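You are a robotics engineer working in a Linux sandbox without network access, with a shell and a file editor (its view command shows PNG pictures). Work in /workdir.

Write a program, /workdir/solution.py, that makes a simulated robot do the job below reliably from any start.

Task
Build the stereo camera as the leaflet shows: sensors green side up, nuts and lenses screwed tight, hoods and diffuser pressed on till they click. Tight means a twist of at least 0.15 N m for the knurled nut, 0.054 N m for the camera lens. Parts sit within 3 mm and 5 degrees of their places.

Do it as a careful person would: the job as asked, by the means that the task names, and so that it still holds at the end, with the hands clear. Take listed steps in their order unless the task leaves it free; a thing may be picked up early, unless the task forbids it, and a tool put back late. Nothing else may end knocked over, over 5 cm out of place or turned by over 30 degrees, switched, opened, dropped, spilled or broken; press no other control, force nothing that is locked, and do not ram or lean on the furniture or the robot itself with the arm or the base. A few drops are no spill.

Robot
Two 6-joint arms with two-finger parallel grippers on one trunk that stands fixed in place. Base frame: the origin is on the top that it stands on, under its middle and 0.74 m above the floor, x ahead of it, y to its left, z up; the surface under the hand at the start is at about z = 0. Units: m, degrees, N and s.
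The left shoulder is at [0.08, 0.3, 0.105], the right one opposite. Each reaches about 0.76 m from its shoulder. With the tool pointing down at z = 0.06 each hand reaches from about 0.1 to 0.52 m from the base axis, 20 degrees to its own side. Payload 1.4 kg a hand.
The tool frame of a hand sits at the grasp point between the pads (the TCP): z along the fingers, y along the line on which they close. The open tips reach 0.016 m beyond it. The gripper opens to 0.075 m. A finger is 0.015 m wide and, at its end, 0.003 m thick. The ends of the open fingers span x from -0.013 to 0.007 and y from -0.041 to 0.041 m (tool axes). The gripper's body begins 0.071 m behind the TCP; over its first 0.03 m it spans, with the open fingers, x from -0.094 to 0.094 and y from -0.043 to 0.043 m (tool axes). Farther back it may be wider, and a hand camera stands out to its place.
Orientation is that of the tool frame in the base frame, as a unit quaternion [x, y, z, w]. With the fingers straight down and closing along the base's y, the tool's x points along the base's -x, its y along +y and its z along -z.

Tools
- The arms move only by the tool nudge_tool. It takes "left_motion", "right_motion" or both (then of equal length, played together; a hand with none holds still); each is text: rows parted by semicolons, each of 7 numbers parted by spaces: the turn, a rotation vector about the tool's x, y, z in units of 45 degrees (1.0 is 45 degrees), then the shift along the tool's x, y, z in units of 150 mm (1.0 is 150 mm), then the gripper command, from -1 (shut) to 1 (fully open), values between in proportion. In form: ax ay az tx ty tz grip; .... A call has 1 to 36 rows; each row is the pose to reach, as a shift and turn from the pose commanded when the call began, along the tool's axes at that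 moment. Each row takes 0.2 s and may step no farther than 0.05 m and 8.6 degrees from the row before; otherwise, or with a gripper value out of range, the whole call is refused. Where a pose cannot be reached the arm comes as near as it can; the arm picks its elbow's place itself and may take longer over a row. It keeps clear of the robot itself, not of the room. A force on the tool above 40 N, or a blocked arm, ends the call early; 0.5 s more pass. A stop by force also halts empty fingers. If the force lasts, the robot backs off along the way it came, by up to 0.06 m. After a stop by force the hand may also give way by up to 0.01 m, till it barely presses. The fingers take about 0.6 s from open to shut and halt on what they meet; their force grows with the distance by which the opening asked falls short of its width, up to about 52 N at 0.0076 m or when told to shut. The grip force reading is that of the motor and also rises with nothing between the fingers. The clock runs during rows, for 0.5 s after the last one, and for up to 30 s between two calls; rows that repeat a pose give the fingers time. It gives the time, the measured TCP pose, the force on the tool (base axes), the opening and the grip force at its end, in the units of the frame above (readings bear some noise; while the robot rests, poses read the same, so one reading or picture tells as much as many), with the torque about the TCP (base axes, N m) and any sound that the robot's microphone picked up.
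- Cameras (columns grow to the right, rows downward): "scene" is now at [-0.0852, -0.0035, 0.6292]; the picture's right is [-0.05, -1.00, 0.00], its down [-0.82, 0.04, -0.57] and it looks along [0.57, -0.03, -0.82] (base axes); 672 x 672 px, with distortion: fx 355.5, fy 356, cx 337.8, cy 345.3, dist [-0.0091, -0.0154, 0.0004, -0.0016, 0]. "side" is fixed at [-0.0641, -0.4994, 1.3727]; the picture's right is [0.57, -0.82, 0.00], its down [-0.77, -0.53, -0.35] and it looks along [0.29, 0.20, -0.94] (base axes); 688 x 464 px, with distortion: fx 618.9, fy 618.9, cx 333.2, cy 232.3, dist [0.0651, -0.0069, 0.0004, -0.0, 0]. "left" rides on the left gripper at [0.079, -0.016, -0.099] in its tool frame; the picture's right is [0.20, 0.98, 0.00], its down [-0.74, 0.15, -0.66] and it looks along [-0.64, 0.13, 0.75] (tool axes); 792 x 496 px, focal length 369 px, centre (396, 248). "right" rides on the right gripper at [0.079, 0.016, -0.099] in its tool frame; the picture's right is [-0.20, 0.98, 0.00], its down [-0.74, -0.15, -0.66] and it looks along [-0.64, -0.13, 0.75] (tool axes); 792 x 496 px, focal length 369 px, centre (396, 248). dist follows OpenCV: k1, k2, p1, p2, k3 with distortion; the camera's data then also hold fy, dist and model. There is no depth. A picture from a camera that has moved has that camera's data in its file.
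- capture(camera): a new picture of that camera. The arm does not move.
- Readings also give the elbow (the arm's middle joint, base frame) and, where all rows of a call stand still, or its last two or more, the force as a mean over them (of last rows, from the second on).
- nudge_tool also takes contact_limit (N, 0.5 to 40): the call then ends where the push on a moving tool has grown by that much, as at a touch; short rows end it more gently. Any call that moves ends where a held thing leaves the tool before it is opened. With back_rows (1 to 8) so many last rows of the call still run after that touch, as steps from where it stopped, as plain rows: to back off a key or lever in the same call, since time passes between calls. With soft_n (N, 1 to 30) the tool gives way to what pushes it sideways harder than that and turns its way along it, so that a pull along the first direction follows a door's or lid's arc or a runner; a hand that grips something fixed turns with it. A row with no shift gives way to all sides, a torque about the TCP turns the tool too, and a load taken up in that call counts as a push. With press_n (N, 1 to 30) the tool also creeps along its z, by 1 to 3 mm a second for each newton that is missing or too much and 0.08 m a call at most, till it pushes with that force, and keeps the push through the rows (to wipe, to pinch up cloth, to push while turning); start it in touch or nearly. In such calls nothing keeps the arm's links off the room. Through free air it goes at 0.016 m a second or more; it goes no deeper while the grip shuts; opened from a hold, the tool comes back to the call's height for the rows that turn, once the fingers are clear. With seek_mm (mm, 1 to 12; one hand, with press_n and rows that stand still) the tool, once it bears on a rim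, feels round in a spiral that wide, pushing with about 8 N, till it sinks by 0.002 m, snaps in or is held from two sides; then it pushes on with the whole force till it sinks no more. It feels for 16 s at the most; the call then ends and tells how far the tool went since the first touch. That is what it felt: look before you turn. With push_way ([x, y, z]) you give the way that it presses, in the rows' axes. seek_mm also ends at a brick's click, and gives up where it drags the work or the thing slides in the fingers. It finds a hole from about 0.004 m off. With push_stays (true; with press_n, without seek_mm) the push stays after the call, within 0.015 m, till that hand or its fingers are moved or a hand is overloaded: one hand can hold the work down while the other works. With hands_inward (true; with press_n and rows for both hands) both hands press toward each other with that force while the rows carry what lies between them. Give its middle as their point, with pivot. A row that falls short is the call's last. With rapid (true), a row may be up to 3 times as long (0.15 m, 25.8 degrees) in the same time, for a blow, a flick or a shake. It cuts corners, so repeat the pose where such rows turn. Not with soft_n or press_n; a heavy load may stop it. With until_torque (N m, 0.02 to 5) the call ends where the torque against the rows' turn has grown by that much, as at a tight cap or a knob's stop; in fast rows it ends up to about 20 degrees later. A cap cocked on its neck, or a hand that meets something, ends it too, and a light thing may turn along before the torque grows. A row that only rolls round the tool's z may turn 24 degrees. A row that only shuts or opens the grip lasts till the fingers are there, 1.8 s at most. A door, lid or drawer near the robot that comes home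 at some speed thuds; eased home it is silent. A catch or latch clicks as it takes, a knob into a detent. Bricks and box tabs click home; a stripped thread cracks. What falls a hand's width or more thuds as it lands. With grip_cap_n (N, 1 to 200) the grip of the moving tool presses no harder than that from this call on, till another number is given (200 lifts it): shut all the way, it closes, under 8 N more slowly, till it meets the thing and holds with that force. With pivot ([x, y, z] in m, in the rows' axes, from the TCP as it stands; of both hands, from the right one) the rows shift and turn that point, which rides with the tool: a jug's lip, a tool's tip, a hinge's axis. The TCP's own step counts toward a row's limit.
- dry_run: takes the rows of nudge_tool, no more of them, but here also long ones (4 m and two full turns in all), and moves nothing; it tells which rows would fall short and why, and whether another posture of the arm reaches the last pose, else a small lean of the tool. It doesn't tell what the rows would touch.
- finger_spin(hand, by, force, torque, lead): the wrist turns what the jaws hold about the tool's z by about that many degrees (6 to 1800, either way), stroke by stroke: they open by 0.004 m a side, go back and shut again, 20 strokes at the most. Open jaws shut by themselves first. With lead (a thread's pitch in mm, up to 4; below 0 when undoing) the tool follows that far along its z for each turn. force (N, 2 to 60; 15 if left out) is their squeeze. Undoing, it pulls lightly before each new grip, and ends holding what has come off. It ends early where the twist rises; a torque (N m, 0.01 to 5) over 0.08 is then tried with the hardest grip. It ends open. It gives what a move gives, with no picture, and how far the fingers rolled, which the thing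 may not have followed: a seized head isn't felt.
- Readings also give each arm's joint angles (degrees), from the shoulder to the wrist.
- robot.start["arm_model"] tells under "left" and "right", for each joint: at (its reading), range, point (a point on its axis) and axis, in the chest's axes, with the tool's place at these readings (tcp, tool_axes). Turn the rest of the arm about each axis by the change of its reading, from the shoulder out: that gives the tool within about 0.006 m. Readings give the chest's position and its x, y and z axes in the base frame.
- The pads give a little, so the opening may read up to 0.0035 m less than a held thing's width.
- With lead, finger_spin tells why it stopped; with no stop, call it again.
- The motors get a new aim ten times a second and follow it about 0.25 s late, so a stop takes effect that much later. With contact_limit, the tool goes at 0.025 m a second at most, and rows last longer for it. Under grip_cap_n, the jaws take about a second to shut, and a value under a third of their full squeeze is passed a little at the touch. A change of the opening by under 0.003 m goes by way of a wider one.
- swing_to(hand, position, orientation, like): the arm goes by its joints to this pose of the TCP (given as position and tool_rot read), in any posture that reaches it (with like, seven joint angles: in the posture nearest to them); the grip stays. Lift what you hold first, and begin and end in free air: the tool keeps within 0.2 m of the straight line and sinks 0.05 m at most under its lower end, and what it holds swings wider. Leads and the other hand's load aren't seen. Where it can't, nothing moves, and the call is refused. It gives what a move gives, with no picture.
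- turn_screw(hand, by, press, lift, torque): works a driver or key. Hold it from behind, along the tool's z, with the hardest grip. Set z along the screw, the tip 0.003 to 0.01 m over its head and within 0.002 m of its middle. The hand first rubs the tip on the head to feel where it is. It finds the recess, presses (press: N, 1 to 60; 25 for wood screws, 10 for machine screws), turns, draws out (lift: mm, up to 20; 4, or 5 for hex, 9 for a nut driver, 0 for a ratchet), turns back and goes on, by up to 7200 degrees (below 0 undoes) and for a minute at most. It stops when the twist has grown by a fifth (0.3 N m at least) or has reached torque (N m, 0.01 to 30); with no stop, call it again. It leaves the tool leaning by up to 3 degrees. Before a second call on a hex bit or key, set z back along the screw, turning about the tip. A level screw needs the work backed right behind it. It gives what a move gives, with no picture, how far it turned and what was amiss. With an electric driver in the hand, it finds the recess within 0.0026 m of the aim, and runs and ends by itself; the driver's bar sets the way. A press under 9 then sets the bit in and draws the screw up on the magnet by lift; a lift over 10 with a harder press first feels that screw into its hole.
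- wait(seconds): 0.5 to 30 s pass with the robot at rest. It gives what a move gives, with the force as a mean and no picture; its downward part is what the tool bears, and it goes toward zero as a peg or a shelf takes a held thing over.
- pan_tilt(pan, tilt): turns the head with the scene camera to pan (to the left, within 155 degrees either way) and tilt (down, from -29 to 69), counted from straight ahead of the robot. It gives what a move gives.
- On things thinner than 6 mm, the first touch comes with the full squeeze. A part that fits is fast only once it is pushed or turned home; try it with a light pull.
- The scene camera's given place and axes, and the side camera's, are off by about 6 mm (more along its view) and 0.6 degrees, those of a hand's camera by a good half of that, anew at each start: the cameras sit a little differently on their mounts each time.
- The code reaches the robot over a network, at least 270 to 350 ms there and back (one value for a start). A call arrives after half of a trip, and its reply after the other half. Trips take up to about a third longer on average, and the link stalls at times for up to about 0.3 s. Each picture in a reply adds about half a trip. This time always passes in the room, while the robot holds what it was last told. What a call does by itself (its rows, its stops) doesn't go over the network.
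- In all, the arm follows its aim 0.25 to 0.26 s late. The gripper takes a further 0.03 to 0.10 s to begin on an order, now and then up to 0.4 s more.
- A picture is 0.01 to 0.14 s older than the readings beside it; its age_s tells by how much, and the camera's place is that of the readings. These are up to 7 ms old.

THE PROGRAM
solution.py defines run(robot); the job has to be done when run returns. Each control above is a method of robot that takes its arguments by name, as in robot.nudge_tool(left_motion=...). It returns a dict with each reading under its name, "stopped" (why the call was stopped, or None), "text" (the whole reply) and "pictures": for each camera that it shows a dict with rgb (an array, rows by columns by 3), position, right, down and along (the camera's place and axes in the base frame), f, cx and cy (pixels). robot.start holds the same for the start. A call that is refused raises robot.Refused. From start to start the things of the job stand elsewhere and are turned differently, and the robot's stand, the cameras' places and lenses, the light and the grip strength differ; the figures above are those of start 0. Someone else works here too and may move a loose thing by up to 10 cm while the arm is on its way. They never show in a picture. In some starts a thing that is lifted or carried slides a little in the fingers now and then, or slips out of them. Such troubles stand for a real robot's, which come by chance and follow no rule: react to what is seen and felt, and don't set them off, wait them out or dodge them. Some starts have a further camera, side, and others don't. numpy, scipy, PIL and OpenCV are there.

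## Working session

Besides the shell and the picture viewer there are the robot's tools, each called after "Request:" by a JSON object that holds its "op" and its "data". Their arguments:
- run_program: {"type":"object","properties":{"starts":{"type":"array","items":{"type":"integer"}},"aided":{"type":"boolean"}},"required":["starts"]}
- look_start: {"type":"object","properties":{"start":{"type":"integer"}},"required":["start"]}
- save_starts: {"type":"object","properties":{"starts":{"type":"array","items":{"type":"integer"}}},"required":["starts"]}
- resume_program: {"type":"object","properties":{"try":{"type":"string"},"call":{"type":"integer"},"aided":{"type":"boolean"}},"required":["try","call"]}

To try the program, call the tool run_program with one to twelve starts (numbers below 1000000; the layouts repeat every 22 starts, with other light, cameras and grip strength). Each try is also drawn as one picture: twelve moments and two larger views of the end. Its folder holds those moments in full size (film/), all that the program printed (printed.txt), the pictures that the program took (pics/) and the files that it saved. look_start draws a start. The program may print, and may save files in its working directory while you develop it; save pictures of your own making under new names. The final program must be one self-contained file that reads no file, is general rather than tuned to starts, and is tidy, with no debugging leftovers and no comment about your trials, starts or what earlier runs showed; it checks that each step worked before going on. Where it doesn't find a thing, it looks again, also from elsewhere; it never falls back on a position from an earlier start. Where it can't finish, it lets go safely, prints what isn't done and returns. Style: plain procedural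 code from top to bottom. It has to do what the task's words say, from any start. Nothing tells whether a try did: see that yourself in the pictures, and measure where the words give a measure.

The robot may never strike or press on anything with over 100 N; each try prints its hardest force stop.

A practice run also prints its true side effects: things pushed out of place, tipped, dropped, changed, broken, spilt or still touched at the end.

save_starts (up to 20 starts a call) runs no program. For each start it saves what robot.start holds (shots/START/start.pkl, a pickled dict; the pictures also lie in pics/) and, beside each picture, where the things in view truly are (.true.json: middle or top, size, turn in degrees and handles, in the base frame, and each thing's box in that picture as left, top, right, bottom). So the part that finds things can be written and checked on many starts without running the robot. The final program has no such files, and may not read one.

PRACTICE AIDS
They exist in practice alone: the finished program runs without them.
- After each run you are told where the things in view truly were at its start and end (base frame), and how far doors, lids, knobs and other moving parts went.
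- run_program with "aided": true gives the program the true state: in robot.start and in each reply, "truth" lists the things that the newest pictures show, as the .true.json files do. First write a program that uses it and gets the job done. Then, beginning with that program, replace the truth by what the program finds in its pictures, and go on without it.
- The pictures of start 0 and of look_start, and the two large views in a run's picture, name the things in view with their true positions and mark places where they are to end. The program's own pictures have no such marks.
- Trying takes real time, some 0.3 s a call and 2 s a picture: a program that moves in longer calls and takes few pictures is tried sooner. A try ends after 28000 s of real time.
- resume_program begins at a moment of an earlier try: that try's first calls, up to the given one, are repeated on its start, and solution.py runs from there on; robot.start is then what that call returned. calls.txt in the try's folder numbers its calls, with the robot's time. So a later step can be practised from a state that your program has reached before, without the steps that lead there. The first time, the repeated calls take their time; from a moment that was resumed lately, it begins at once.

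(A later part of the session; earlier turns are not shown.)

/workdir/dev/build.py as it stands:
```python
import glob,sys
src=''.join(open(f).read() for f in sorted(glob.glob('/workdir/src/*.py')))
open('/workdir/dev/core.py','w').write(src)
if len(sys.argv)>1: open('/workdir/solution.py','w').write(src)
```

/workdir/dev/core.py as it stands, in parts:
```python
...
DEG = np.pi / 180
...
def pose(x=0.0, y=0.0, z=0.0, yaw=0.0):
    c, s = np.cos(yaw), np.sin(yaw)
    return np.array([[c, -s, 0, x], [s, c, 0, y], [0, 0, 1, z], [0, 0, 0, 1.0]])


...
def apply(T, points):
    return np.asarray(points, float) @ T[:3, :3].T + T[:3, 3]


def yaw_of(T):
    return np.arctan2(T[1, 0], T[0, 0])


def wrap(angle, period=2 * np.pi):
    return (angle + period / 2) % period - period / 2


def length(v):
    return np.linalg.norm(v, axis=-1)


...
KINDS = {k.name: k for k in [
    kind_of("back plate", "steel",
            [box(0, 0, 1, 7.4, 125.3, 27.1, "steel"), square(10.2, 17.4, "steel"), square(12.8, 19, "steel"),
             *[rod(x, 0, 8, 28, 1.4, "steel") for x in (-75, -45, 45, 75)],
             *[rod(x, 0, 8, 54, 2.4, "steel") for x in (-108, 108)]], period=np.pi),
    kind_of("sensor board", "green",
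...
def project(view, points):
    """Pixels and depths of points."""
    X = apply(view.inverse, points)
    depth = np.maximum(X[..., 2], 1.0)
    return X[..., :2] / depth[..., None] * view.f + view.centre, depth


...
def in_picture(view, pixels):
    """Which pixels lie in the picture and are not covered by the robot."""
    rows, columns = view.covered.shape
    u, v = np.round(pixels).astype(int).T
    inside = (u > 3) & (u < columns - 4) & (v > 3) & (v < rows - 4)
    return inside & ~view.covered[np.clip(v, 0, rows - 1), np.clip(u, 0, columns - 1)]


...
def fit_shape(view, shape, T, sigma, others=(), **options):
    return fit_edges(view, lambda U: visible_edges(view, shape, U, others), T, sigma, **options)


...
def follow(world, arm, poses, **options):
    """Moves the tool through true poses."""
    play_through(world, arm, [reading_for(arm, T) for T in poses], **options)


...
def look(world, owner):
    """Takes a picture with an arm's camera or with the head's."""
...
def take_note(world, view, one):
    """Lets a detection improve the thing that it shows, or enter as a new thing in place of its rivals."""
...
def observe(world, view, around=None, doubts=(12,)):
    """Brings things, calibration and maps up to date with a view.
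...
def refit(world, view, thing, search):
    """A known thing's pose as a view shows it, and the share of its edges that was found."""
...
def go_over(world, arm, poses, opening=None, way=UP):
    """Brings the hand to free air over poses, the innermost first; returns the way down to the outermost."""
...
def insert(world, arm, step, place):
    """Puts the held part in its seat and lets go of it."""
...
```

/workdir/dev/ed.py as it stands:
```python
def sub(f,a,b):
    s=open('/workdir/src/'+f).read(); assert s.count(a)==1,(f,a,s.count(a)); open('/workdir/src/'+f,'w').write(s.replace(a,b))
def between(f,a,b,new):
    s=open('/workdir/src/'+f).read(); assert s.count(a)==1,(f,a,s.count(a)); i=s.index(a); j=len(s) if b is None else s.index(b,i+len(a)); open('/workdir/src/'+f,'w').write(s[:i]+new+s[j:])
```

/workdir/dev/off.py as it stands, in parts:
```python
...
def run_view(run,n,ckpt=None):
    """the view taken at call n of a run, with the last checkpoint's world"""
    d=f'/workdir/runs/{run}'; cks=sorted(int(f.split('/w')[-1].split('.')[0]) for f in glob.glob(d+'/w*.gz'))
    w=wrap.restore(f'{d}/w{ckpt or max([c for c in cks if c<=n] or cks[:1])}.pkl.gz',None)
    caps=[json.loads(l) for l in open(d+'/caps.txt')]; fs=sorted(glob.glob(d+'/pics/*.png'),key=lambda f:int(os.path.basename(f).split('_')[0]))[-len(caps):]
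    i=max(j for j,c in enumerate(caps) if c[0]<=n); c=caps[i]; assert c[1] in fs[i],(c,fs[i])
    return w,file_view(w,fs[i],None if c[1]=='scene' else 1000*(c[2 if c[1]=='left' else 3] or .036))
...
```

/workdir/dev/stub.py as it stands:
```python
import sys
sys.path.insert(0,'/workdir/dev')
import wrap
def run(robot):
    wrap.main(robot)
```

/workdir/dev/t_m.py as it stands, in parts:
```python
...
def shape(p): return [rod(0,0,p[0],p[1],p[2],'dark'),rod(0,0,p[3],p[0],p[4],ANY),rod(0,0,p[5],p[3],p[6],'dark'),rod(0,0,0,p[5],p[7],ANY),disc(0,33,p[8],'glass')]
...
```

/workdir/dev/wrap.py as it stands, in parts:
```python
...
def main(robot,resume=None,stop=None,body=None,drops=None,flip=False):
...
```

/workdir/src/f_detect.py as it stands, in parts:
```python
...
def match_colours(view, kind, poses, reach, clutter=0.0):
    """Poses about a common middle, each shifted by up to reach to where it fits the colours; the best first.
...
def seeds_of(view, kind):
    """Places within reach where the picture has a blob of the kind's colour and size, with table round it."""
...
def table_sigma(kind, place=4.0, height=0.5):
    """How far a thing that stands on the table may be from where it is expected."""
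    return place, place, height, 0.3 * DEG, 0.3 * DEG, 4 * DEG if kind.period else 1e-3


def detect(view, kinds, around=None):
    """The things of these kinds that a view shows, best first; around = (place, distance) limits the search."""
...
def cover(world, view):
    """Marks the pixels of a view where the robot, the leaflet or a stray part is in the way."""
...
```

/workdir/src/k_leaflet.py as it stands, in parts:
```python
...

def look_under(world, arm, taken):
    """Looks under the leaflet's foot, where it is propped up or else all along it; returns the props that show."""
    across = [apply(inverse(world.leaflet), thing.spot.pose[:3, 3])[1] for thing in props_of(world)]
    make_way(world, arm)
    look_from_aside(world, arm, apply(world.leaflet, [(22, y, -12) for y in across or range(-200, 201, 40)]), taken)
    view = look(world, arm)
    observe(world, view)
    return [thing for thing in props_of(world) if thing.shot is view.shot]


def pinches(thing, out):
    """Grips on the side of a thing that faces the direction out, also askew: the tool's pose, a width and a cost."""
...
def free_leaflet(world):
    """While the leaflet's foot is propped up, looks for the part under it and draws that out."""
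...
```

Request:
{"op": "run_program", "data": {"starts": [31,53,75,97], "aided": true}}

```text
start 31: the program ran to its end; ended at 251 s after 114 calls; force stops 0; side effects: none; picture: runs/051_start31/film.png
truly, at the start (base frame, m): camera back plate middle [0.453, -0.009, 0.027], turned -5.0 degrees; sensor board middle [0.117, 0.213, 0.004], turned 100.0 degrees; light filter middle [0.125, -0.053, 0.016], turned 29.0 degrees; lens holder middle [0.44, 0.069, 0.012], turned 8.0 degrees; brass spacer middle [0.147, 0.051, 0.015], turned 163.0 degrees; sensor board middle [0.068, 0.139, 0.004], turned 139.0 degrees; light filter middle [0.19, -0.017, 0.016], turned 29.0 degrees; lens holder middle [0.347, -0.246, 0.012], turned 4.0 degrees; brass spacer middle [0.213, 0.125, 0.015], turned -158.0 degrees; blue projector middle [0.554, 0.119, 0.023], turned 5.0 degrees; orange front plate middle [0.43, -0.105, 0.019], turned 0.0 degrees; knurled nut middle [0.256, 0.012, 0.008], turned -96.0 degrees; camera lens middle [0.512, -0.206, 0.017], turned -180.0 degrees; lens hood middle [0.726, -0.182, 0.018], turned -43.0 degrees; knurled nut middle [0.458, -0.253, 0.008], turned 147.0 degrees; camera lens middle [0.605, -0.094, 0.017], turned -50.0 degrees
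truly, at the end (base frame, m): camera back plate middle [0.453, -0.009, 0.027], turned -5.0 degrees; sensor board middle [0.117, 0.213, 0.004], turned 100.0 degrees; light filter middle [0.125, -0.053, 0.016], turned 29.0 degrees; lens holder middle [0.44, 0.069, 0.012], turned 8.0 degrees; brass spacer middle [0.147, 0.051, 0.015], turned 163.0 degrees; sensor board middle [0.068, 0.139, 0.004], turned 139.0 degrees; light filter middle [0.19, -0.017, 0.016], turned 29.0 degrees; lens holder middle [0.347, -0.246, 0.012], turned 4.0 degrees; brass spacer middle [0.213, 0.125, 0.015], turned -158.0 degrees; blue projector middle [0.554, 0.119, 0.023], turned 5.0 degrees; orange front plate middle [0.43, -0.105, 0.019], turned 0.0 degrees; knurled nut middle [0.256, 0.012, 0.008], turned -96.0 degrees; camera lens middle [0.512, -0.206, 0.017], turned -180.0 degrees; lens hood middle [0.726, -0.182, 0.018], turned -43.0 degrees; knurled nut middle [0.458, -0.253, 0.008], turned 147.0 degrees; camera lens middle [0.605, -0.094, 0.017], turned -50.0 degrees

start 53: the program ran to its end; ended at 262 s after 114 calls; force stops 0; side effects: none; picture: runs/051_start53/film.png
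truly, at the start (base frame, m): camera back plate middle [0.453, -0.009, 0.027], turned -5.0 degrees; sensor board middle [0.117, 0.213, 0.004], turned 100.0 degrees; light filter middle [0.125, -0.053, 0.016], turned 29.0 degrees; lens holder middle [0.44, 0.069, 0.012], turned 8.0 degrees; brass spacer middle [0.147, 0.051, 0.015], turned 163.0 degrees; sensor board middle [0.068, 0.139, 0.004], turned 139.0 degrees; light filter middle [0.19, -0.017, 0.016], turned 29.0 degrees; lens holder middle [0.347, -0.246, 0.012], turned 4.0 degrees; brass spacer middle [0.213, 0.125, 0.015], turned -158.0 degrees; blue projector middle [0.554, 0.119, 0.023], turned 5.0 degrees; orange front plate middle [0.43, -0.105, 0.019], turned 0.0 degrees; knurled nut middle [0.256, 0.012, 0.008], turned -96.0 degrees; camera lens middle [0.512, -0.206, 0.017], turned -180.0 degrees; lens hood middle [0.726, -0.182, 0.018], turned -43.0 degrees; knurled nut middle [0.458, -0.253, 0.008], turned 147.0 degrees; camera lens middle [0.605, -0.094, 0.017], turned -50.0 degrees
truly, at the end (base frame, m): camera back plate middle [0.453, -0.009, 0.027], turned -5.0 degrees; sensor board middle [0.117, 0.213, 0.004], turned 100.0 degrees; light filter middle [0.125, -0.053, 0.016], turned 29.0 degrees; lens holder middle [0.44, 0.069, 0.012], turned 8.0 degrees; brass spacer middle [0.147, 0.051, 0.015], turned 163.0 degrees; sensor board middle [0.068, 0.139, 0.004], turned 139.0 degrees; light filter middle [0.19, -0.017, 0.016], turned 29.0 degrees; lens holder middle [0.347, -0.246, 0.012], turned 4.0 degrees; brass spacer middle [0.213, 0.125, 0.015], turned -158.0 degrees; blue projector middle [0.554, 0.119, 0.023], turned 5.0 degrees; orange front plate middle [0.43, -0.105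, 0.019], turned 0.0 degrees; knurled nut middle [0.256, 0.012, 0.008], turned -96.0 degrees; camera lens middle [0.512, -0.206, 0.017], turned -180.0 degrees; lens hood middle [0.726, -0.182, 0.018], turned -43.0 degrees; knurled nut middle [0.458, -0.253, 0.008], turned 147.0 degrees; camera lens middle [0.605, -0.094, 0.017], turned -50.0 degrees

start 75: the program ran to its end; ended at 263 s after 114 calls; force stops 0; side effects: none; picture: runs/051_start75/film.png
truly, at the start (base frame, m): camera back plate middle [0.453, -0.009, 0.027], turned -5.0 degrees; sensor board middle [0.117, 0.213, 0.004], turned 100.0 degrees; light filter middle [0.125, -0.053, 0.016], turned 29.0 degrees; lens holder middle [0.44, 0.069, 0.012], turned 8.0 degrees; brass spacer middle [0.147, 0.051, 0.015], turned 163.0 degrees; sensor board middle [0.068, 0.139, 0.004], turned 139.0 degrees; light filter middle [0.19, -0.017, 0.016], turned 29.0 degrees; lens holder middle [0.347, -0.246, 0.012], turned 4.0 degrees; brass spacer middle [0.213, 0.125, 0.015], turned -158.0 degrees; blue projector middle [0.554, 0.119, 0.023], turned 5.0 degrees; orange front plate middle [0.43, -0.105, 0.019], turned 0.0 degrees; knurled nut middle [0.256, 0.012, 0.008], turned -96.0 degrees; camera lens middle [0.512, -0.206, 0.017], turned -180.0 degrees; lens hood middle [0.726, -0.182, 0.018], turned -43.0 degrees; knurled nut middle [0.458, -0.253, 0.008], turned 147.0 degrees; camera lens middle [0.605, -0.094, 0.017], turned -50.0 degrees
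truly, at the end (base frame, m): camera back plate middle [0.453, -0.009, 0.027], turned -5.0 degrees; sensor board middle [0.117, 0.213, 0.004], turned 100.0 degrees; light filter middle [0.125, -0.053, 0.016], turned 29.0 degrees; lens holder middle [0.44, 0.069, 0.012], turned 8.0 degrees; brass spacer middle [0.147, 0.051, 0.015], turned 163.0 degrees; sensor board middle [0.068, 0.139, 0.004], turned 139.0 degrees; light filter middle [0.19, -0.017, 0.016], turned 29.0 degrees; lens holder middle [0.347, -0.246, 0.012], turned 4.0 degrees; brass spacer middle [0.213, 0.125, 0.015], turned -158.0 degrees; blue projector middle [0.554, 0.119, 0.023], turned 5.0 degrees; orange front plate middle [0.43, -0.105, 0.019], turned 0.0 degrees; knurled nut middle [0.256, 0.012, 0.008], turned -96.0 degrees; camera lens middle [0.512, -0.206, 0.017], turned -180.0 degrees; lens hood middle [0.726, -0.182, 0.018], turned -43.0 degrees; knurled nut middle [0.458, -0.253, 0.008], turned 147.0 degrees; camera lens middle [0.605, -0.094, 0.017], turned -50.0 degrees

start 97: the program ran to its end; ended at 266 s after 114 calls; force stops 0; side effects: none; picture: runs/051_start97/film.png
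truly, at the start (base frame, m): camera back plate middle [0.453, -0.009, 0.027], turned -5.0 degrees; sensor board middle [0.117, 0.213, 0.004], turned 100.0 degrees; light filter middle [0.125, -0.053, 0.016], turned 29.0 degrees; lens holder middle [0.44, 0.069, 0.012], turned 8.0 degrees; brass spacer middle [0.147, 0.051, 0.015], turned 163.0 degrees; sensor board middle [0.068, 0.139, 0.004], turned 139.0 degrees; light filter middle [0.19, -0.017, 0.016], turned 29.0 degrees; lens holder middle [0.347, -0.246, 0.012], turned 4.0 degrees; brass spacer middle [0.213, 0.125, 0.015], turned -158.0 degrees; blue projector middle [0.554, 0.119, 0.023], turned 5.0 degrees; orange front plate middle [0.43, -0.105, 0.019], turned 0.0 degrees; knurled nut middle [0.256, 0.012, 0.008], turned -96.0 degrees; camera lens middle [0.512, -0.206, 0.017], turned -180.0 degrees; lens hood middle [0.726, -0.182, 0.018], turned -43.0 degrees; knurled nut middle [0.458, -0.253, 0.008], turned 147.0 degrees; camera lens middle [0.605, -0.094, 0.017], turned -50.0 degrees
truly, at the end (base frame, m): camera back plate middle [0.453, -0.009, 0.027], turned -5.0 degrees; sensor board middle [0.117, 0.213, 0.004], turned 100.0 degrees; light filter middle [0.125, -0.053, 0.016], turned 29.0 degrees; lens holder middle [0.44, 0.069, 0.012], turned 8.0 degrees; brass spacer middle [0.147, 0.051, 0.015], turned 163.0 degrees; sensor board middle [0.068, 0.139, 0.004], turned 139.0 degrees; light filter middle [0.19, -0.017, 0.016], turned 29.0 degrees; lens holder middle [0.347, -0.246, 0.012], turned 4.0 degrees; brass spacer middle [0.213, 0.125, 0.015], turned -158.0 degrees; blue projector middle [0.554, 0.119, 0.023], turned 5.0 degrees; orange front plate middle [0.43, -0.105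, 0.019], turned 0.0 degrees; knurled nut middle [0.256, 0.012, 0.008], turned -96.0 degrees; camera lens middle [0.512, -0.206, 0.017], turned -180.0 degrees; lens hood middle [0.726, -0.182, 0.018], turned -43.0 degrees; knurled nut middle [0.458, -0.253, 0.008], turned 147.0 degrees; camera lens middle [0.605, -0.094, 0.017], turned -50.0 degrees
```

```bash
cd /workdir; for d in $(ls -d runs/* | tail -4); do echo $d; sed -n '/surveyed/,$p' $d/out.txt | grep -v observe | cut -c1-200; done
```

```text
runs/051_start31
[76 155s] surveyed 17 of 16 nut86:2 filt87:0 boar75:1 diff87@615,-198 filt83:1 hood79@764,-85 hood81:3 hold84:3 hold85:1 spac85:0 lens78:2 boar64:1 spac84:1 plat88:1 plat84:1 nut86:1 lens75:2
[79 170s]  under left 0 (361.1 73.4 122.8) [] T(554.0 119.0 23.0)y5t0
[84 182s]  under right 0 (451.5 -90.3 141.3) [] T(554.0 119.0 23.0)y5t0
[89 194s]  under left 0 (213.5 195.0 132.0) [] T(554.0 119.0 23.0)y5t0
[94 203s]  under right 0 (265.2 -195.2 97.7) [] T(554.0 119.0 23.0)y5t0
[99 214s]  under left 0 (293.9 148.7 100.7) [] T(554.0 119.0 23.0)y5t0
[104 227s]  under right 0 (481.3 -57.1 104.3) [] T(554.0 119.0 23.0)y5t0
[109 239s]  under left 0 (223.8 364.9 129.7) [] T(554.0 119.0 23.0)y5t0
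[114 250s]  under right 0 (177.7 47.9 118.5) [] T(554.0 119.0 23.0)y5t0
[114 250s] end cpu63
runs/051_start53
[76 164s] surveyed 17 of 16 boar75:2 diff81@616,-197 filt87:2 filt82:2 boar70:2 nut87:2 hood82:2 hood84@764,-85 spac87:2 hold82:2 hold86:3 spac86:2 plat91:2 plat85:2 lens80:2 nut86:2 lens78:2
[79 180s]  under left 0 (357.1 74.8 123.2) [] T(554.0 119.0 23.0)y5t0
[84 192s]  under right 0 (449.0 -90.2 141.1) [] T(554.0 119.0 23.0)y5t0
[89 204s]  under left 0 (207.3 194.7 128.5) [] T(554.0 119.0 23.0)y5t0
[94 214s]  under right 0 (356.1 -160.0 142.1) [] T(554.0 119.0 23.0)y5t0
[99 225s]  under left 0 (291.6 149.0 100.9) [] T(554.0 119.0 23.0)y5t0
[104 237s]  under right 0 (128.1 -109.1 161.4) [] T(554.0 119.0 23.0)y5t0
[109 250s]  under left 0 (147.6 95.5 113.6) [] T(554.0 119.0 23.0)y5t0
[114 261s]  under right 0 (221.6 -234.3 132.8) [] T(554.0 119.0 23.0)y5t0
[114 261s] end cpu67
runs/051_start75
[76 165s] surveyed 17 of 16 filt78:2 boar77:2 diff87@615,-199 hood85@763,-87 hood87:4 boar69:2 filt84:2 hold73:3 hold89:3 spac87:2 nut85:3 spac87:2 lens77:3 lens79:3 plat94:3 plat89:3 nut84:2
[79 180s]  under left 0 (361.9 75.5 121.2) [] T(554.0 119.0 23.0)y5t0
[84 192s]  under right 0 (450.2 -85.1 141.8) [] T(554.0 119.0 23.0)y5t0
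[89 204s]  under left 0 (211.3 198.8 132.8) [] T(554.0 119.0 23.0)y5t0
[94 214s]  under right 0 (46.6 -116.6 129.7) [] T(554.0 119.0 23.0)y5t0
[99 227s]  under left 0 (293.2 151.0 103.0) [] T(554.0 119.0 23.0)y5t0
[104 240s]  under right 0 (479.3 -53.2 107.9) [] T(554.0 119.0 23.0)y5t0
[109 252s]  under left 0 (149.8 97.4 112.7) [] T(554.0 119.0 23.0)y5t0
[114 262s]  under right 0 (224.7 -233.0 133.6) [] T(554.0 119.0 23.0)y5t0
[114 262s] end cpu66
runs/051_start97
[76 166s] surveyed 17 of 16 boar77:4 filt80:3 boar69:5 diff86@616,-204 nut85:4 filt85:3 spac82:3 hood83@766,-93 hood86:10 hold83:6 hold83:6 spac85:4 lens76:8 plat85:6 plat86:6 nut85:7 lens81:7
[79 182s]  under left 0 (358.0 76.8 121.6) [] T(554.0 119.0 23.0)y5t0
[84 194s]  under right 0 (450.2 -83.3 141.8) [] T(554.0 119.0 23.0)y5t0
[89 205s]  under left 0 (281.3 306.1 154.8) [] T(554.0 119.0 23.0)y5t0
[94 214s]  under right 0 (356.9 -155.4 141.5) [] T(554.0 119.0 23.0)y5t0
[99 225s]  under left 0 (190.9 185.8 116.6) [] T(554.0 119.0 23.0)y5t0
[104 240s]  under right 0 (498.6 -27.6 126.5) [] T(554.0 119.0 23.0)y5t0
[109 252s]  under left 0 (216.8 6.5 127.2) [] T(554.0 119.0 23.0)y5t0
[114 265s]  under right 0 (106.6 28.0 105.2) [] T(554.0 119.0 23.0)y5t0
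[114 265s] end cpu65
```

```bash
cd /workdir && sed -n '/^def match_colours/,/^def overlap/p' src/f_detect.py && cd dev && cat > t_l9h.py <<'E'
from off import *
ims=[]
for run,ns in (('046_start31',(84,)),('051_start31',(84,104,94)),('051_start53',(84,94)),('051_start75',(84,104)),('051_start97',(84,104))):
    for n in ns:
        w,v=run_view(run,n,76); cover(w,v); k=KINDS['projector']
        f=detect(v,[k]); T=pose(554,119,0,5*DEG); px,d=project(v,apply(T,[(0,0,13)])); c=px[0].astype(int)
        print(run,n,f'depth {d[0]:.0f}',[(o.pose[:2,3].round(),round(o.score,2),round(o.colours,2),round(o.grain,2)) for o in f], 'seeds',len(seeds_of(v,k)))
        im=v.rgb.copy(); im[v.covered]=im[v.covered]//2+np.uint8([60,0,0]); im=cv2.copyMakeBorder(im,60,60,60,60,0)[c[1]:c[1]+120,c[0]:c[0]+120]
        if im.shape[:2]==(120,120): ims.append(cv2.resize(im,None,fx=2.5,fy=2.5)[:,:,::-1])
while len(ims)%5: ims.append(ims[0]*0)
cv2.imwrite('../view/c.png',np.vstack([np.hstack(ims[i:i+5]) for i in range(0,len(ims),5)]))
E
python t_l9h.py
```

```text
def match_colours(view, kind, poses, reach, clutter=0.0):
    """Poses about a common middle, each shifted by up to reach to where it fits the colours; the best first.

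    Table is expected round the part; clutter tells how far any other colour than its own will do as well.
    """
    middle = apply(poses[0], (0, 0, kind.shape[0].z1 / 2))
    scale = max(1.1, kind.radius / 40)
    half, slide = int((np.hypot(kind.radius, kind.height * 0.75) + 8) / scale), int(np.ceil(reach / scale))
    along = middle - view.pose[:3, 3]
    right = np.cross(view.pose[:3, 1], along)
    axes = np.array([v / length(v) for v in (right, np.cross(along, right), along)]).T
    patch = Record(f=length(along) / scale, centre=np.full(2, float(half)))
    place_camera(patch, frame(axes, view.pose[:3, 3]))
    grid = np.dstack([*np.meshgrid(*[np.arange(-half - slide, half + slide + 1) / patch.f] * 2)])
    source = project(view, apply(patch.pose, 100 * np.dstack([grid, np.ones(grid.shape[:2])])))[0].astype(np.float32)
    tones = cv2.remap(view.tones, source, None, cv2.INTER_LINEAR)
    seen = cv2.remap(np.uint8(~view.covered), source, None, cv2.INTER_NEAREST) > 0
    maps = {colour: np.where(seen, likeness(tones, colour), np.float32(0.5))
            for colour in {"table", "wood", kind.colour} | {c for e in kind.shape for c in (e.top, e.side) if c}}
    ground = np.max([maps["table"], maps["wood"] * (1.0 if kind.rest else 0.5), clutter * (1 - maps[kind.colour])], 0)

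    def share(likely, mask):
        return cv2.matchTemplate(likely, np.float32(mask / mask.sum()), cv2.TM_CCORR)

    matches = []
    for T in poses:
        silhouette, colours = painted(patch, kind.shape, T, 2 * half + 1)
        if colours:
            away = cv2.distanceTransform(np.uint8(~silhouette), cv2.DIST_L2, 3)
            weights = {colour: np.sqrt(mask.sum()) for colour, mask in colours.items()}
            score = sum(weights[c] * share(maps[c], colours[c]) for c in colours) / sum(weights.values())
            score = score * share(ground, (away > 1.5) & (away < 5))
            row, column = np.unravel_index(score.argmax(), score.shape)
            moved = on_level(patch, patch.centre + (column - slide, row - slide), middle[2]) - middle
            matches.append((score.max(), pose(*moved) @ T))
    return sorted(matches, key=lambda match: -match[0]) or [(0.0, poses[0])]


def seeds_of(view, kind):
    """Places within reach where the picture has a blob of the kind's colour and size, with table round it."""
    (step, contrast), level = (2, 1.5) if kind.radius < 50 else (5, 1.1), kind.rest + 0.7 * kind.shape[0].z1
    blob, ground = (from_above(view, likeness(view.tones, colour) * ~view.covered, level, step)
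                    for colour in (kind.colour, "table"))
    size = int(1.9 * kind.radius / CELL / step) | 1
    near = cv2.GaussianBlur(cv2.blur(blob, (size, size)), (0, 0), size / 6)
    wide = 2 * size + 9
    peaks = ((near == cv2.dilate(near, np.ones((size // 2 | 1,) * 2))) & (near > 0.12)
             & (cv2.blur(ground, (wide, wide)) > 0.25) & (near > contrast * cv2.blur(blob, (wide, wide))))
    seeds = np.argwhere(peaks)[:, ::-1] * step * CELL + MAP_CORNER
    return [seed for seed in seeds if min(length(seed - arm_base(hand)[:2]) for hand in SIDE) < 830]


def table_sigma(kind, place=4.0, height=0.5):
    """How far a thing that stands on the table may be from where it is expected."""
    return place, place, height, 0.3 * DEG, 0.3 * DEG, 4 * DEG if kind.period else 1e-3


def detect(view, kinds, around=None):
    """The things of these kinds that a view shows, best first; around = (place, distance) limits the search."""
    found = []
    for kind in kinds:
        yaws = np.arange(0, kind.period or 0.01, min(4.5 / kind.radius, 15 * DEG) if kind.radius < 50 else 4 * DEG)
        for seed in seeds_of(view, kind):
            if around is None or length(seed - around[0][:2]) < around[1]:
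                colours, T = match_colours(view, kind, [pose(*seed, kind.rest, yaw) for yaw in yaws],
                                           5 + 0.3 * kind.radius)[0]
                if colours > 0.4:
                    T, edges, _ = fit_shape(view, kind.shape, T, table_sigma(kind), reaches=(3, 2, 1.5))
                    found.append(Record(kind=kind, pose=T, colours=colours, score=0.7 * colours + 0.3 * edges,
                                        thing=None, grain=length(T[:3, 3] - view.pose[:3, 3]) / view.f))
    kept = []
    for one in sorted(found, key=lambda one: -one.score):
        if not any(overlap(one.kind, one.pose, other.kind, other.pose) for other in kept):
            kept.append(one)
    return kept


def overlap(kind, T, other, U):
046_start31 84 depth 387 [(array([555., 117.]), np.float64(0.56), np.float64(0.44), np.float64(1.08))] seeds 1
051_start31 84 depth 387 [(array([563., 118.]), np.float64(0.45), np.float64(0.45), np.float64(1.09))] seeds 1
051_start31 104 depth 260 [] seeds 2
051_start31 94 depth 384 [] seeds 0
051_start53 84 depth 388 [(array([559., 112.]), np.float64(0.46), np.float64(0.45), np.float64(1.08))] seeds 1
051_start53 94 depth 358 [] seeds 2
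051_start75 84 depth 381 [(array([560., 115.]), np.float64(0.45), np.float64(0.44), np.float64(1.07))] seeds 1
051_start75 104 depth 261 [] seeds 2
051_start97 84 depth 375 [(array([564., 110.]), np.float64(0.44), np.float64(0.42), np.float64(1.04))] seeds 1
051_start97 104 depth 279 [] seeds 2
```

View /workdir/view/c.png

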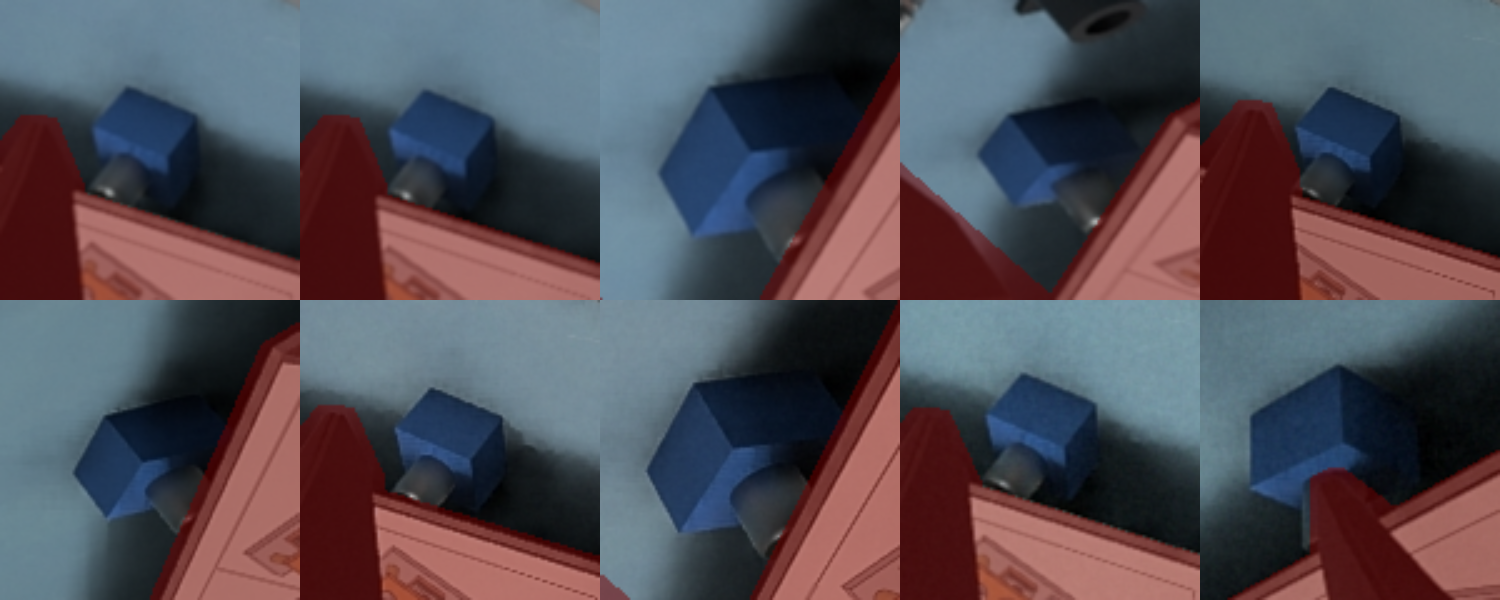

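```bash
cd /workdir/dev && python - <<'E'
from ed import *
sub('f_detect.py','def detect(view, kinds, around=None):','def detect(view, kinds, around=None, clutter=0.0):')
sub('f_detect.py','''                                           5 + 0.3 * kind.radius)[0]''','''                                           5 + 0.3 * kind.radius, clutter)[0]''')
E
python build.py; cat > t_l9h.py <<'E'
from off import *
for run in ('051_start31','051_start53','051_start75','051_start97'):
    for n in range(79,115,5):
        w,v=run_view(run,n,76); observe(w,v); k=KINDS['projector']
        f=detect(v,[k],clutter=1); T=pose(554,119,0,5*DEG); px,d=project(v,apply(T,[(0,0,13)])); c=px[0].astype(int)
        print(run,n,f'depth {d[0]:.0f}',in_picture(v,px)[0],[f'{o.pose[:2,3].round()} {yaw_of(o.pose)/DEG%90:.0f} s{o.score:.2f} c{o.colours:.2f} e{(o.score-.7*o.colours)/.3:.2f}' for o in f], 'seeds',len(seeds_of(v,k)))
E
python t_l9h.py
```

```text
051_start31 79 depth 338 False [] seeds 0
051_start31 84 depth 387 True ['[556. 117.] 4 s0.71 c0.66 e0.84'] seeds 1
051_start31 89 depth 326 False [] seeds 0
051_start31 94 depth 382 True [] seeds 0
051_start31 99 depth 297 False [] seeds 0
051_start31 104 depth 259 True ['[561. 115.] 42 s0.48 c0.54 e0.35'] seeds 2
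051_start31 109 depth 418 False [] seeds 0
051_start31 114 depth 330 True [] seeds 0
051_start53 79 depth 344 False [] seeds 1
051_start53 84 depth 388 True ['[560. 113.] 64 s0.58 c0.64 e0.44'] seeds 1
051_start53 89 depth 329 False [] seeds 0
051_start53 94 depth 357 True ['[560. 113.] 40 s0.47 c0.51 e0.38'] seeds 2
051_start53 99 depth 304 False [] seeds 0
051_start53 104 depth 492 True ['[559. 112.] 35 s0.52 c0.52 e0.52'] seeds 1
051_start53 109 depth 381 False [] seeds 0
051_start53 114 depth 457 True ['[558. 111.] 36 s0.49 c0.51 e0.46'] seeds 1
051_start75 79 depth 334 False [] seeds 1
051_start75 84 depth 381 True ['[559. 113.] 63 s0.59 c0.65 e0.43'] seeds 1
051_start75 89 depth 325 False [] seeds 0
051_start75 94 depth 492 True ['[558. 112.] 29 s0.57 c0.58 e0.56'] seeds 1
051_start75 99 depth 300 False [] seeds 0
051_start75 104 depth 261 True ['[560. 114.] 45 s0.44 c0.52 e0.26'] seeds 2
051_start75 109 depth 372 False [] seeds 0
051_start75 114 depth 456 True ['[556. 110.] 35 s0.52 c0.52 e0.51'] seeds 1
051_start97 79 depth 343 False [] seeds 1
051_start97 84 depth 375 True ['[558. 112.] 90 s0.70 c0.68 e0.74'] seeds 1
051_start97 89 depth 339 False [] seeds 0
051_start97 94 depth 344 True ['[563. 111.] 46 s0.46 c0.51 e0.36'] seeds 1
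051_start97 99 depth 277 False [] seeds 0
051_start97 104 depth 279 True ['[561. 109.] 58 s0.53 c0.63 e0.29'] seeds 2
051_start97 109 depth 469 False [] seeds 0
051_start97 114 depth 425 True ['[558. 111.] 30 s0.54 c0.57 e0.48'] seeds 1
```

```bash
cd /workdir/dev && python - <<'E'
from ed import *
sub('f_detect.py','def detect(view, kinds, around=None, clutter=0.0):','def detect(view, kinds, around=None):')
sub('f_detect.py','''                                           5 + 0.3 * kind.radius, clutter)[0]''','''                                           5 + 0.3 * kind.radius)[0]''')
E
python build.py; cat > t_l9h.py <<'E'
from off import *
for run in ('051_start31','051_start53','051_start75','051_start97'):
    for n in range(79,115,5):
        w,v=run_view(run,n,76); observe(w,v); k=KINDS['projector']; o=[]
        for seed in seeds_of(v,k):
            fits=[fit_shape(v,k.shape,pose(*seed,0,yaw),table_sigma(k),search=14) for yaw in np.arange(0,k.period,10*DEG)]
            T,su,_=max(fits,key=lambda f:f[1]); o.append(f'{seed.round()}->{T[:2,3].round(1)} {yaw_of(T)/DEG%90:.0f} e{su:.2f} c{match_colours(v,k,[T],2,1)[0][0]:.2f}')
        if o: print(run,n,o)
E
python t_l9h.py
```

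```text
051_start31 84 ['[556. 102.]->[555.2 116.1] 5 e0.85 c0.70']
051_start31 104 ['[ 528. -222.]->[ 521.  -219.3] 51 e0.26 c0.09', '[556. 106.]->[554.7 119.2] 4 e0.98 c0.52']
051_start53 79 ['[ 536. -234.]->[ 522.1 -223.5] 43 e0.29 c0.04']
051_start53 84 ['[556. 102.]->[554.4 115.8] 4 e0.92 c0.62']
051_start53 94 ['[636. -90.]->[604.2 -98.3] 13 e0.37 c0.02', '[556. 106.]->[555.8 118.2] 5 e0.97 c0.48']
051_start53 104 ['[560. 110.]->[556.4 117.7] 5 e0.89 c0.43']
051_start53 114 ['[556. 106.]->[555.2 116.9] 5 e0.91 c0.44']
051_start75 79 ['[ 536. -238.]->[ 532.6 -220.6] 74 e0.44 c0.17']
051_start75 84 ['[552. 102.]->[552.8 115.4] 4 e0.95 c0.66']
051_start75 94 ['[552. 106.]->[554.5 116.4] 5 e0.93 c0.51']
051_start75 104 ['[ 528. -226.]->[ 516.4 -226.2] 2 e0.35 c0.21', '[556. 106.]->[554.5 116.2] 5 e0.96 c0.51']
051_start75 114 ['[556. 106.]->[553.7 115.7] 5 e0.90 c0.45']
051_start97 79 ['[ 536. -242.]->[ 517.6 -227.3] 42 e0.32 c0.03']
051_start97 84 ['[556.  98.]->[557.3 110.9] 4 e0.90 c0.70']
051_start97 94 ['[560. 102.]->[558.6 113.8] 4 e0.97 c0.47']
051_start97 104 ['[ 632. -102.]->[616.2 -96.4] 51 e0.23 c0.03', '[556.  98.]->[557.  111.9] 4 e0.93 c0.58']
051_start97 114 ['[544. 102.]->[554.6 110.6] 4 e0.92 c0.56']
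```

```bash
cd /workdir/dev && python - <<'E'
from ed import *
sub('k_leaflet.py','''def look_under(world, arm, taken):''','''def find_in_shadow(world, view, kind):
    """Takes note of the parts of a kind by their edges alone, as in a deep shadow colours tell little."""
    for seed in seeds_of(view, kind):
        T, support, _ = max((fit_shape(view, kind.shape, pose(*seed, 0, yaw), table_sigma(kind), search=14)
                             for yaw in np.arange(0, kind.period or 0.01, 10 * DEG)), key=lambda fit: fit[1])
        if support > 0.7:
            take_note(world, view, Record(kind=kind, pose=T, score=support, thing=None,
                                          grain=length(T[:3, 3] - view.pose[:3, 3]) / view.f))


def look_under(world, arm, taken):''')
sub('k_leaflet.py','''    observe(world, view)
    return [thing for''','''    observe(world, view)
    for kind in KINDS.values():
        if kind.radius < 50 and abs(kind.height - world.leaflet[2, 3]) < 9:
            find_in_shadow(world, view, kind)
    return [thing for''')
E
python build.py; cd ..; cat > solution.py <<'E'
import sys,os
sys.path.insert(0,'/workdir/dev')
import wrap
def run(robot):
    s=os.getcwd().split('start')[-1]
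    wrap.main(robot,resume=f'/workdir/runs/051_start{s}/w76.pkl.gz',body=lambda w:(setattr(wrap.G,'w',w),wrap.core.free_leaflet(w)))
E
cat > dev/last.sh <<'E'
#!/bin/bash
# last N run logs
for d in $(ls -d /workdir/runs/* | tail -${1:-1}); do echo $d; cat $d/out.txt | grep -v "observe\|room wall" | tail -${2:-40} | cut -c1-${3:-200}; done
E
chmod +x dev/last.sh
```

```text
(no output)
```

Request:
{"op": "resume_program", "data": {"try": "051_start31", "call": 76, "aided": true}}

```text
start 31: the program ran to its end; ended at 227 s after 32 calls; force stops 0; side effects: none; picture: runs/052_start31/film.png
truly, at the start (base frame, m): camera back plate middle [0.453, -0.009, 0.027], turned -5.0 degrees; sensor board middle [0.117, 0.213, 0.004], turned 100.0 degrees; light filter middle [0.125, -0.053, 0.016], turned 29.0 degrees; lens holder middle [0.44, 0.069, 0.012], turned 8.0 degrees; brass spacer middle [0.147, 0.051, 0.015], turned 163.0 degrees; sensor board middle [0.068, 0.139, 0.004], turned 139.0 degrees; light filter middle [0.19, -0.017, 0.016], turned 29.0 degrees; lens holder middle [0.347, -0.246, 0.012], turned 4.0 degrees; brass spacer middle [0.213, 0.125, 0.015], turned -158.0 degrees; blue projector middle [0.554, 0.119, 0.023], turned 5.0 degrees; orange front plate middle [0.43, -0.105, 0.019], turned 0.0 degrees; knurled nut middle [0.256, 0.012, 0.008], turned -96.0 degrees; camera lens middle [0.512, -0.206, 0.017], turned -180.0 degrees; lens hood middle [0.726, -0.182, 0.018], turned -43.0 degrees; knurled nut middle [0.458, -0.253, 0.008], turned 147.0 degrees; camera lens middle [0.605, -0.094, 0.017], turned -50.0 degrees
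truly, at the end (base frame, m): camera back plate middle [0.453, -0.009, 0.027], turned -5.0 degrees; sensor board middle [0.117, 0.213, 0.004], turned 100.0 degrees; light filter middle [0.125, -0.053, 0.016], turned 29.0 degrees; lens holder middle [0.44, 0.069, 0.012], turned 8.0 degrees; brass spacer middle [0.147, 0.051, 0.015], turned 163.0 degrees; sensor board middle [0.068, 0.139, 0.004], turned 139.0 degrees; light filter middle [0.19, -0.017, 0.016], turned 29.0 degrees; lens holder middle [0.347, -0.246, 0.012], turned 4.0 degrees; brass spacer middle [0.213, 0.125, 0.015], turned -158.0 degrees; blue projector middle [0.564, 0.084, 0.023], turned 14.0 degrees; orange front plate middle [0.43, -0.105, 0.019], turned 0.0 degrees; knurled nut middle [0.256, 0.012, 0.008], turned -96.0 degrees; camera lens middle [0.512, -0.206, 0.017], turned -180.0 degrees; lens hood middle [0.726, -0.182, 0.018], turned -43.0 degrees; knurled nut middle [0.458, -0.253, 0.008], turned 147.0 degrees; camera lens middle [0.605, -0.094, 0.017], turned -50.0 degrees
```

Request:
{"op": "resume_program", "data": {"try": "051_start53", "call": 76, "aided": true}}

```text
start 53: the program ran to its end; ended at 238 s after 32 calls; force stops 0; side effects: none; picture: runs/053_start53/film.png
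truly, at the start (base frame, m): camera back plate middle [0.453, -0.009, 0.027], turned -5.0 degrees; sensor board middle [0.117, 0.213, 0.004], turned 100.0 degrees; light filter middle [0.125, -0.053, 0.016], turned 29.0 degrees; lens holder middle [0.44, 0.069, 0.012], turned 8.0 degrees; brass spacer middle [0.147, 0.051, 0.015], turned 163.0 degrees; sensor board middle [0.068, 0.139, 0.004], turned 139.0 degrees; light filter middle [0.19, -0.017, 0.016], turned 29.0 degrees; lens holder middle [0.347, -0.246, 0.012], turned 4.0 degrees; brass spacer middle [0.213, 0.125, 0.015], turned -158.0 degrees; blue projector middle [0.554, 0.119, 0.023], turned 5.0 degrees; orange front plate middle [0.43, -0.105, 0.019], turned 0.0 degrees; knurled nut middle [0.256, 0.012, 0.008], turned -96.0 degrees; camera lens middle [0.512, -0.206, 0.017], turned -180.0 degrees; lens hood middle [0.726, -0.182, 0.018], turned -43.0 degrees; knurled nut middle [0.458, -0.253, 0.008], turned 147.0 degrees; camera lens middle [0.605, -0.094, 0.017], turned -50.0 degrees
truly, at the end (base frame, m): camera back plate middle [0.453, -0.009, 0.027], turned -5.0 degrees; sensor board middle [0.117, 0.213, 0.004], turned 100.0 degrees; light filter middle [0.125, -0.053, 0.016], turned 29.0 degrees; lens holder middle [0.44, 0.069, 0.012], turned 8.0 degrees; brass spacer middle [0.147, 0.051, 0.015], turned 163.0 degrees; sensor board middle [0.068, 0.139, 0.004], turned 139.0 degrees; light filter middle [0.19, -0.017, 0.016], turned 29.0 degrees; lens holder middle [0.347, -0.246, 0.012], turned 4.0 degrees; brass spacer middle [0.213, 0.125, 0.015], turned -158.0 degrees; blue projector middle [0.57, 0.089, 0.023], turned 13.0 degrees; orange front plate middle [0.43, -0.105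, 0.019], turned 0.0 degrees; knurled nut middle [0.256, 0.012, 0.008], turned -96.0 degrees; camera lens middle [0.512, -0.206, 0.017], turned -180.0 degrees; lens hood middle [0.726, -0.182, 0.018], turned -43.0 degrees; knurled nut middle [0.458, -0.253, 0.008], turned 147.0 degrees; camera lens middle [0.605, -0.094, 0.017], turned -50.0 degrees
```

```bash
cd /workdir && dev/last.sh 2
```

```text
/workdir/runs/052_start31
[79 160s]  under left 0 (360.2 72.8 123.5) [] T(554.0 119.0 23.0)y5t0
[84 171s]  under right 1 (452.1 -91.7 140.9) [('projector', '(554.0 116.5 0.0)', '4 0.78')] T(554.0 119.0 23.0)y5t0
[84 171s]  pull 12 right swing 0 cost 6.0 pad (-0.0 -8.0 19.0) z [ 0.37  0.25 -0.89] y [0.91 0.11 0.41] shift (12.3 -42.4 -0.0)
[89 191s]   refit (551.2 114.5 0.3) 17 0.60
[91 194s]   settled (556.4 89.0 17.8) for (556.7 89.6 19.0)
[92 196s]   settled (555.3 97.7 22.2) for (554.2 98.1 19.0)
[94 200s]   settled (552.3 106.6 21.1) for (551.8 106.6 19.0)
[95 202s]   opening 37.0 (552.9 106.6 21.7) (-0.5 -0.3 0.7)
[96 202s]     T(552.0 117.0 24.0)y13t2 T(453.0 -9.0 27.0)y-5t0
[97 208s]   MOVED blue projector (562.0 84.0 25.0) tilt 10 from (554.0 119.0 23.0)
[98 209s]   opening 51.9 (563.1 67.8 24.2) (-0.9 0.2 -0.6)
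[99 209s]     T(564.0 84.0 23.0)y14t0 T(453.0 -9.0 27.0)y-5t0
[108 226s]  drawn (655.8 154.8 0.0) [('(564.4 83.5 0.0)', '0.78')] T(564.0 84.0 23.0)y14t0
/workdir/runs/053_start53
[79 169s]  under left 0 (357.2 75.6 121.9) [] T(554.0 119.0 23.0)y5t0
[84 181s]  under right 1 (448.8 -88.9 141.8) [('projector', '(555.0 115.9 0.0)', '5 0.78')] T(554.0 119.0 23.0)y5t0
[84 181s]  pull 12 right swing 9 cost 6.7 pad (-0.0 -10.4 19.0) z [ 0.37  0.25 -0.89] y [0.91 0.11 0.41] shift (12.6 -43.0 -0.0)
[89 201s]   refit (555.0 115.9 0.0) 5 0.00
[90 203s]   settled (560.3 87.7 16.1) for (561.0 88.4 19.0)
[92 206s]   settled (559.0 96.7 19.7) for (558.5 97.0 19.0)
[94 210s]   settled (555.4 105.3 17.7) for (555.9 105.6 19.0)
[95 212s]   opening 34.4 (556.9 107.2 26.1) (2.2 0.9 2.4)
[96 212s]     T(552.0 122.0 26.0)y14t14 T(453.0 -9.0 27.0)y-5t0
[97 218s]   MOVED blue projector (564.0 88.0 27.0) tilt 21 from (554.0 119.0 23.0)
[98 220s]   MOVED blue projector (570.0 89.0 23.0) tilt 0 from (564.0 88.0 27.0)
[98 220s]   opening 52.4 (567.9 66.2 26.4) (-0.9 0.0 0.2)
[99 220s]     T(570.0 89.0 23.0)y13t0 T(453.0 -9.0 27.0)y-5t0
[108 237s]  drawn (655.3 160.0 0.0) [('(571.6 87.0 0.0)', '0.78')] T(570.0 89.0 23.0)y13t0
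```

```bash
cd /workdir/dev && python - <<'E'
from ed import *
between('k_leaflet.py','''    follow(world, arm, go_over(world, arm, plan.way[:3], opening), step=6)''','''    for U in way[2::-1]:''','''    down = go_over(world, arm, plan.way[:3], opening)
    T, support = refit(world, cover(world, look(world, arm)), thing, 8)
    off = (T - thing.spot.pose)[:2, 3] * (support > 0.7)
    way = [pose(*off) @ U for U in plan.way]
    follow(world, arm, down, step=6)
''')
E
python build.py; python lint.py; cp stub.py ../solution.py
```

```text
unused top ['run']
no doc []
fields never read []
2521 lines
```

Request:
{"op": "run_program", "data": {"starts": [75,97], "aided": true}}

```text
start 75: the program ran to its end; ended at 2441 s after 1338 calls; force stops 0; side effects: none; picture: runs/054_start75/film.png
truly, at the start (base frame, m): camera back plate middle [0.453, -0.009, 0.027], turned -5.0 degrees; sensor board middle [0.117, 0.213, 0.004], turned 100.0 degrees; light filter middle [0.125, -0.053, 0.016], turned 29.0 degrees; lens holder middle [0.44, 0.069, 0.012], turned 8.0 degrees; brass spacer middle [0.147, 0.051, 0.015], turned 163.0 degrees; sensor board middle [0.068, 0.139, 0.004], turned 139.0 degrees; light filter middle [0.19, -0.017, 0.016], turned 29.0 degrees; lens holder middle [0.347, -0.246, 0.012], turned 4.0 degrees; brass spacer middle [0.213, 0.125, 0.015], turned -158.0 degrees; blue projector middle [0.554, 0.119, 0.023], turned 5.0 degrees; orange front plate middle [0.43, -0.105, 0.019], turned 0.0 degrees; knurled nut middle [0.256, 0.012, 0.008], turned -96.0 degrees; camera lens middle [0.512, -0.206, 0.017], turned -180.0 degrees; lens hood middle [0.726, -0.182, 0.018], turned -43.0 degrees; knurled nut middle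 [0.458, -0.253, 0.008], turned 147.0 degrees; camera lens middle [0.605, -0.094, 0.017], turned -50.0 degrees
truly, at the end (base frame, m): camera back plate middle [0.455, -0.01, 0.027], turned -7.0 degrees; sensor board middle [0.514, -0.018, 0.012], turned 173.0 degrees; light filter middle [0.515, -0.018, 0.018], turned -7.0 degrees; lens holder middle [0.514, -0.018, 0.032], turned -7.0 degrees; brass spacer middle [0.562, -0.024, 0.022], turned 166.0 degrees; sensor board middle [0.395, -0.003, 0.012], turned 173.0 degrees; light filter middle [0.395, -0.003, 0.018], turned -7.0 degrees; lens holder middle [0.395, -0.003, 0.032], turned -8.0 degrees; brass spacer middle [0.348, 0.003, 0.022], turned 70.0 degrees; blue projector middle [0.455, -0.01, 0.031], turned -7.0 degrees; orange front plate middle [0.454, -0.011, 0.041], turned -7.0 degrees; knurled nut middle [0.562, -0.024, 0.049], turned -168.0 degrees; camera lens middle [0.395, -0.003, 0.054], turned -114.0 degrees; lens hood middle [0.395, -0.003, 0.06], turned 100.0 degrees; knurled nut middle [0.348, 0.003, 0.049], turned -169.0 degrees; camera lens middle [0.514, -0.018, 0.054], turned -2.0 degrees

start 97: the program ran to its end; ended at 2005 s after 1107 calls; force stops 0; side effects: none; picture: runs/054_start97/film.png
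truly, at the start (base frame, m): camera back plate middle [0.453, -0.009, 0.027], turned -5.0 degrees; sensor board middle [0.117, 0.213, 0.004], turned 100.0 degrees; light filter middle [0.125, -0.053, 0.016], turned 29.0 degrees; lens holder middle [0.44, 0.069, 0.012], turned 8.0 degrees; brass spacer middle [0.147, 0.051, 0.015], turned 163.0 degrees; sensor board middle [0.068, 0.139, 0.004], turned 139.0 degrees; light filter middle [0.19, -0.017, 0.016], turned 29.0 degrees; lens holder middle [0.347, -0.246, 0.012], turned 4.0 degrees; brass spacer middle [0.213, 0.125, 0.015], turned -158.0 degrees; blue projector middle [0.554, 0.119, 0.023], turned 5.0 degrees; orange front plate middle [0.43, -0.105, 0.019], turned 0.0 degrees; knurled nut middle [0.256, 0.012, 0.008], turned -96.0 degrees; camera lens middle [0.512, -0.206, 0.017], turned -180.0 degrees; lens hood middle [0.726, -0.182, 0.018], turned -43.0 degrees; knurled nut middle [0.458, -0.253, 0.008], turned 147.0 degrees; camera lens middle [0.605, -0.094, 0.017], turned -50.0 degrees
truly, at the end (base frame, m): camera back plate middle [0.454, -0.01, 0.027], turned -7.0 degrees; sensor board middle [0.513, -0.018, 0.012], turned -7.0 degrees; light filter middle [0.513, -0.018, 0.018], turned -7.0 degrees; lens holder middle [0.513, -0.018, 0.032], turned -9.0 degrees; brass spacer middle [0.561, -0.024, 0.022], turned -179.0 degrees; sensor board middle [0.394, -0.002, 0.012], turned 172.0 degrees; light filter middle [0.394, -0.003, 0.018], turned -7.0 degrees; lens holder middle [0.394, -0.002, 0.032], turned -9.0 degrees; brass spacer middle [0.347, 0.003, 0.022], turned 68.0 degrees; blue projector middle [0.454, -0.01, 0.031], turned -8.0 degrees; orange front plate middle [0.454,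 -0.01, 0.041], turned -8.0 degrees; knurled nut middle [0.561, -0.024, 0.049], turned 143.0 degrees; camera lens middle [0.394, -0.002, 0.054], turned -145.0 degrees; lens hood middle [0.395, -0.002, 0.06], turned -22.0 degrees; knurled nut middle [0.347, 0.004, 0.049], turned -124.0 degrees; camera lens middle [0.513, -0.018, 0.054], turned -32.0 degrees
```

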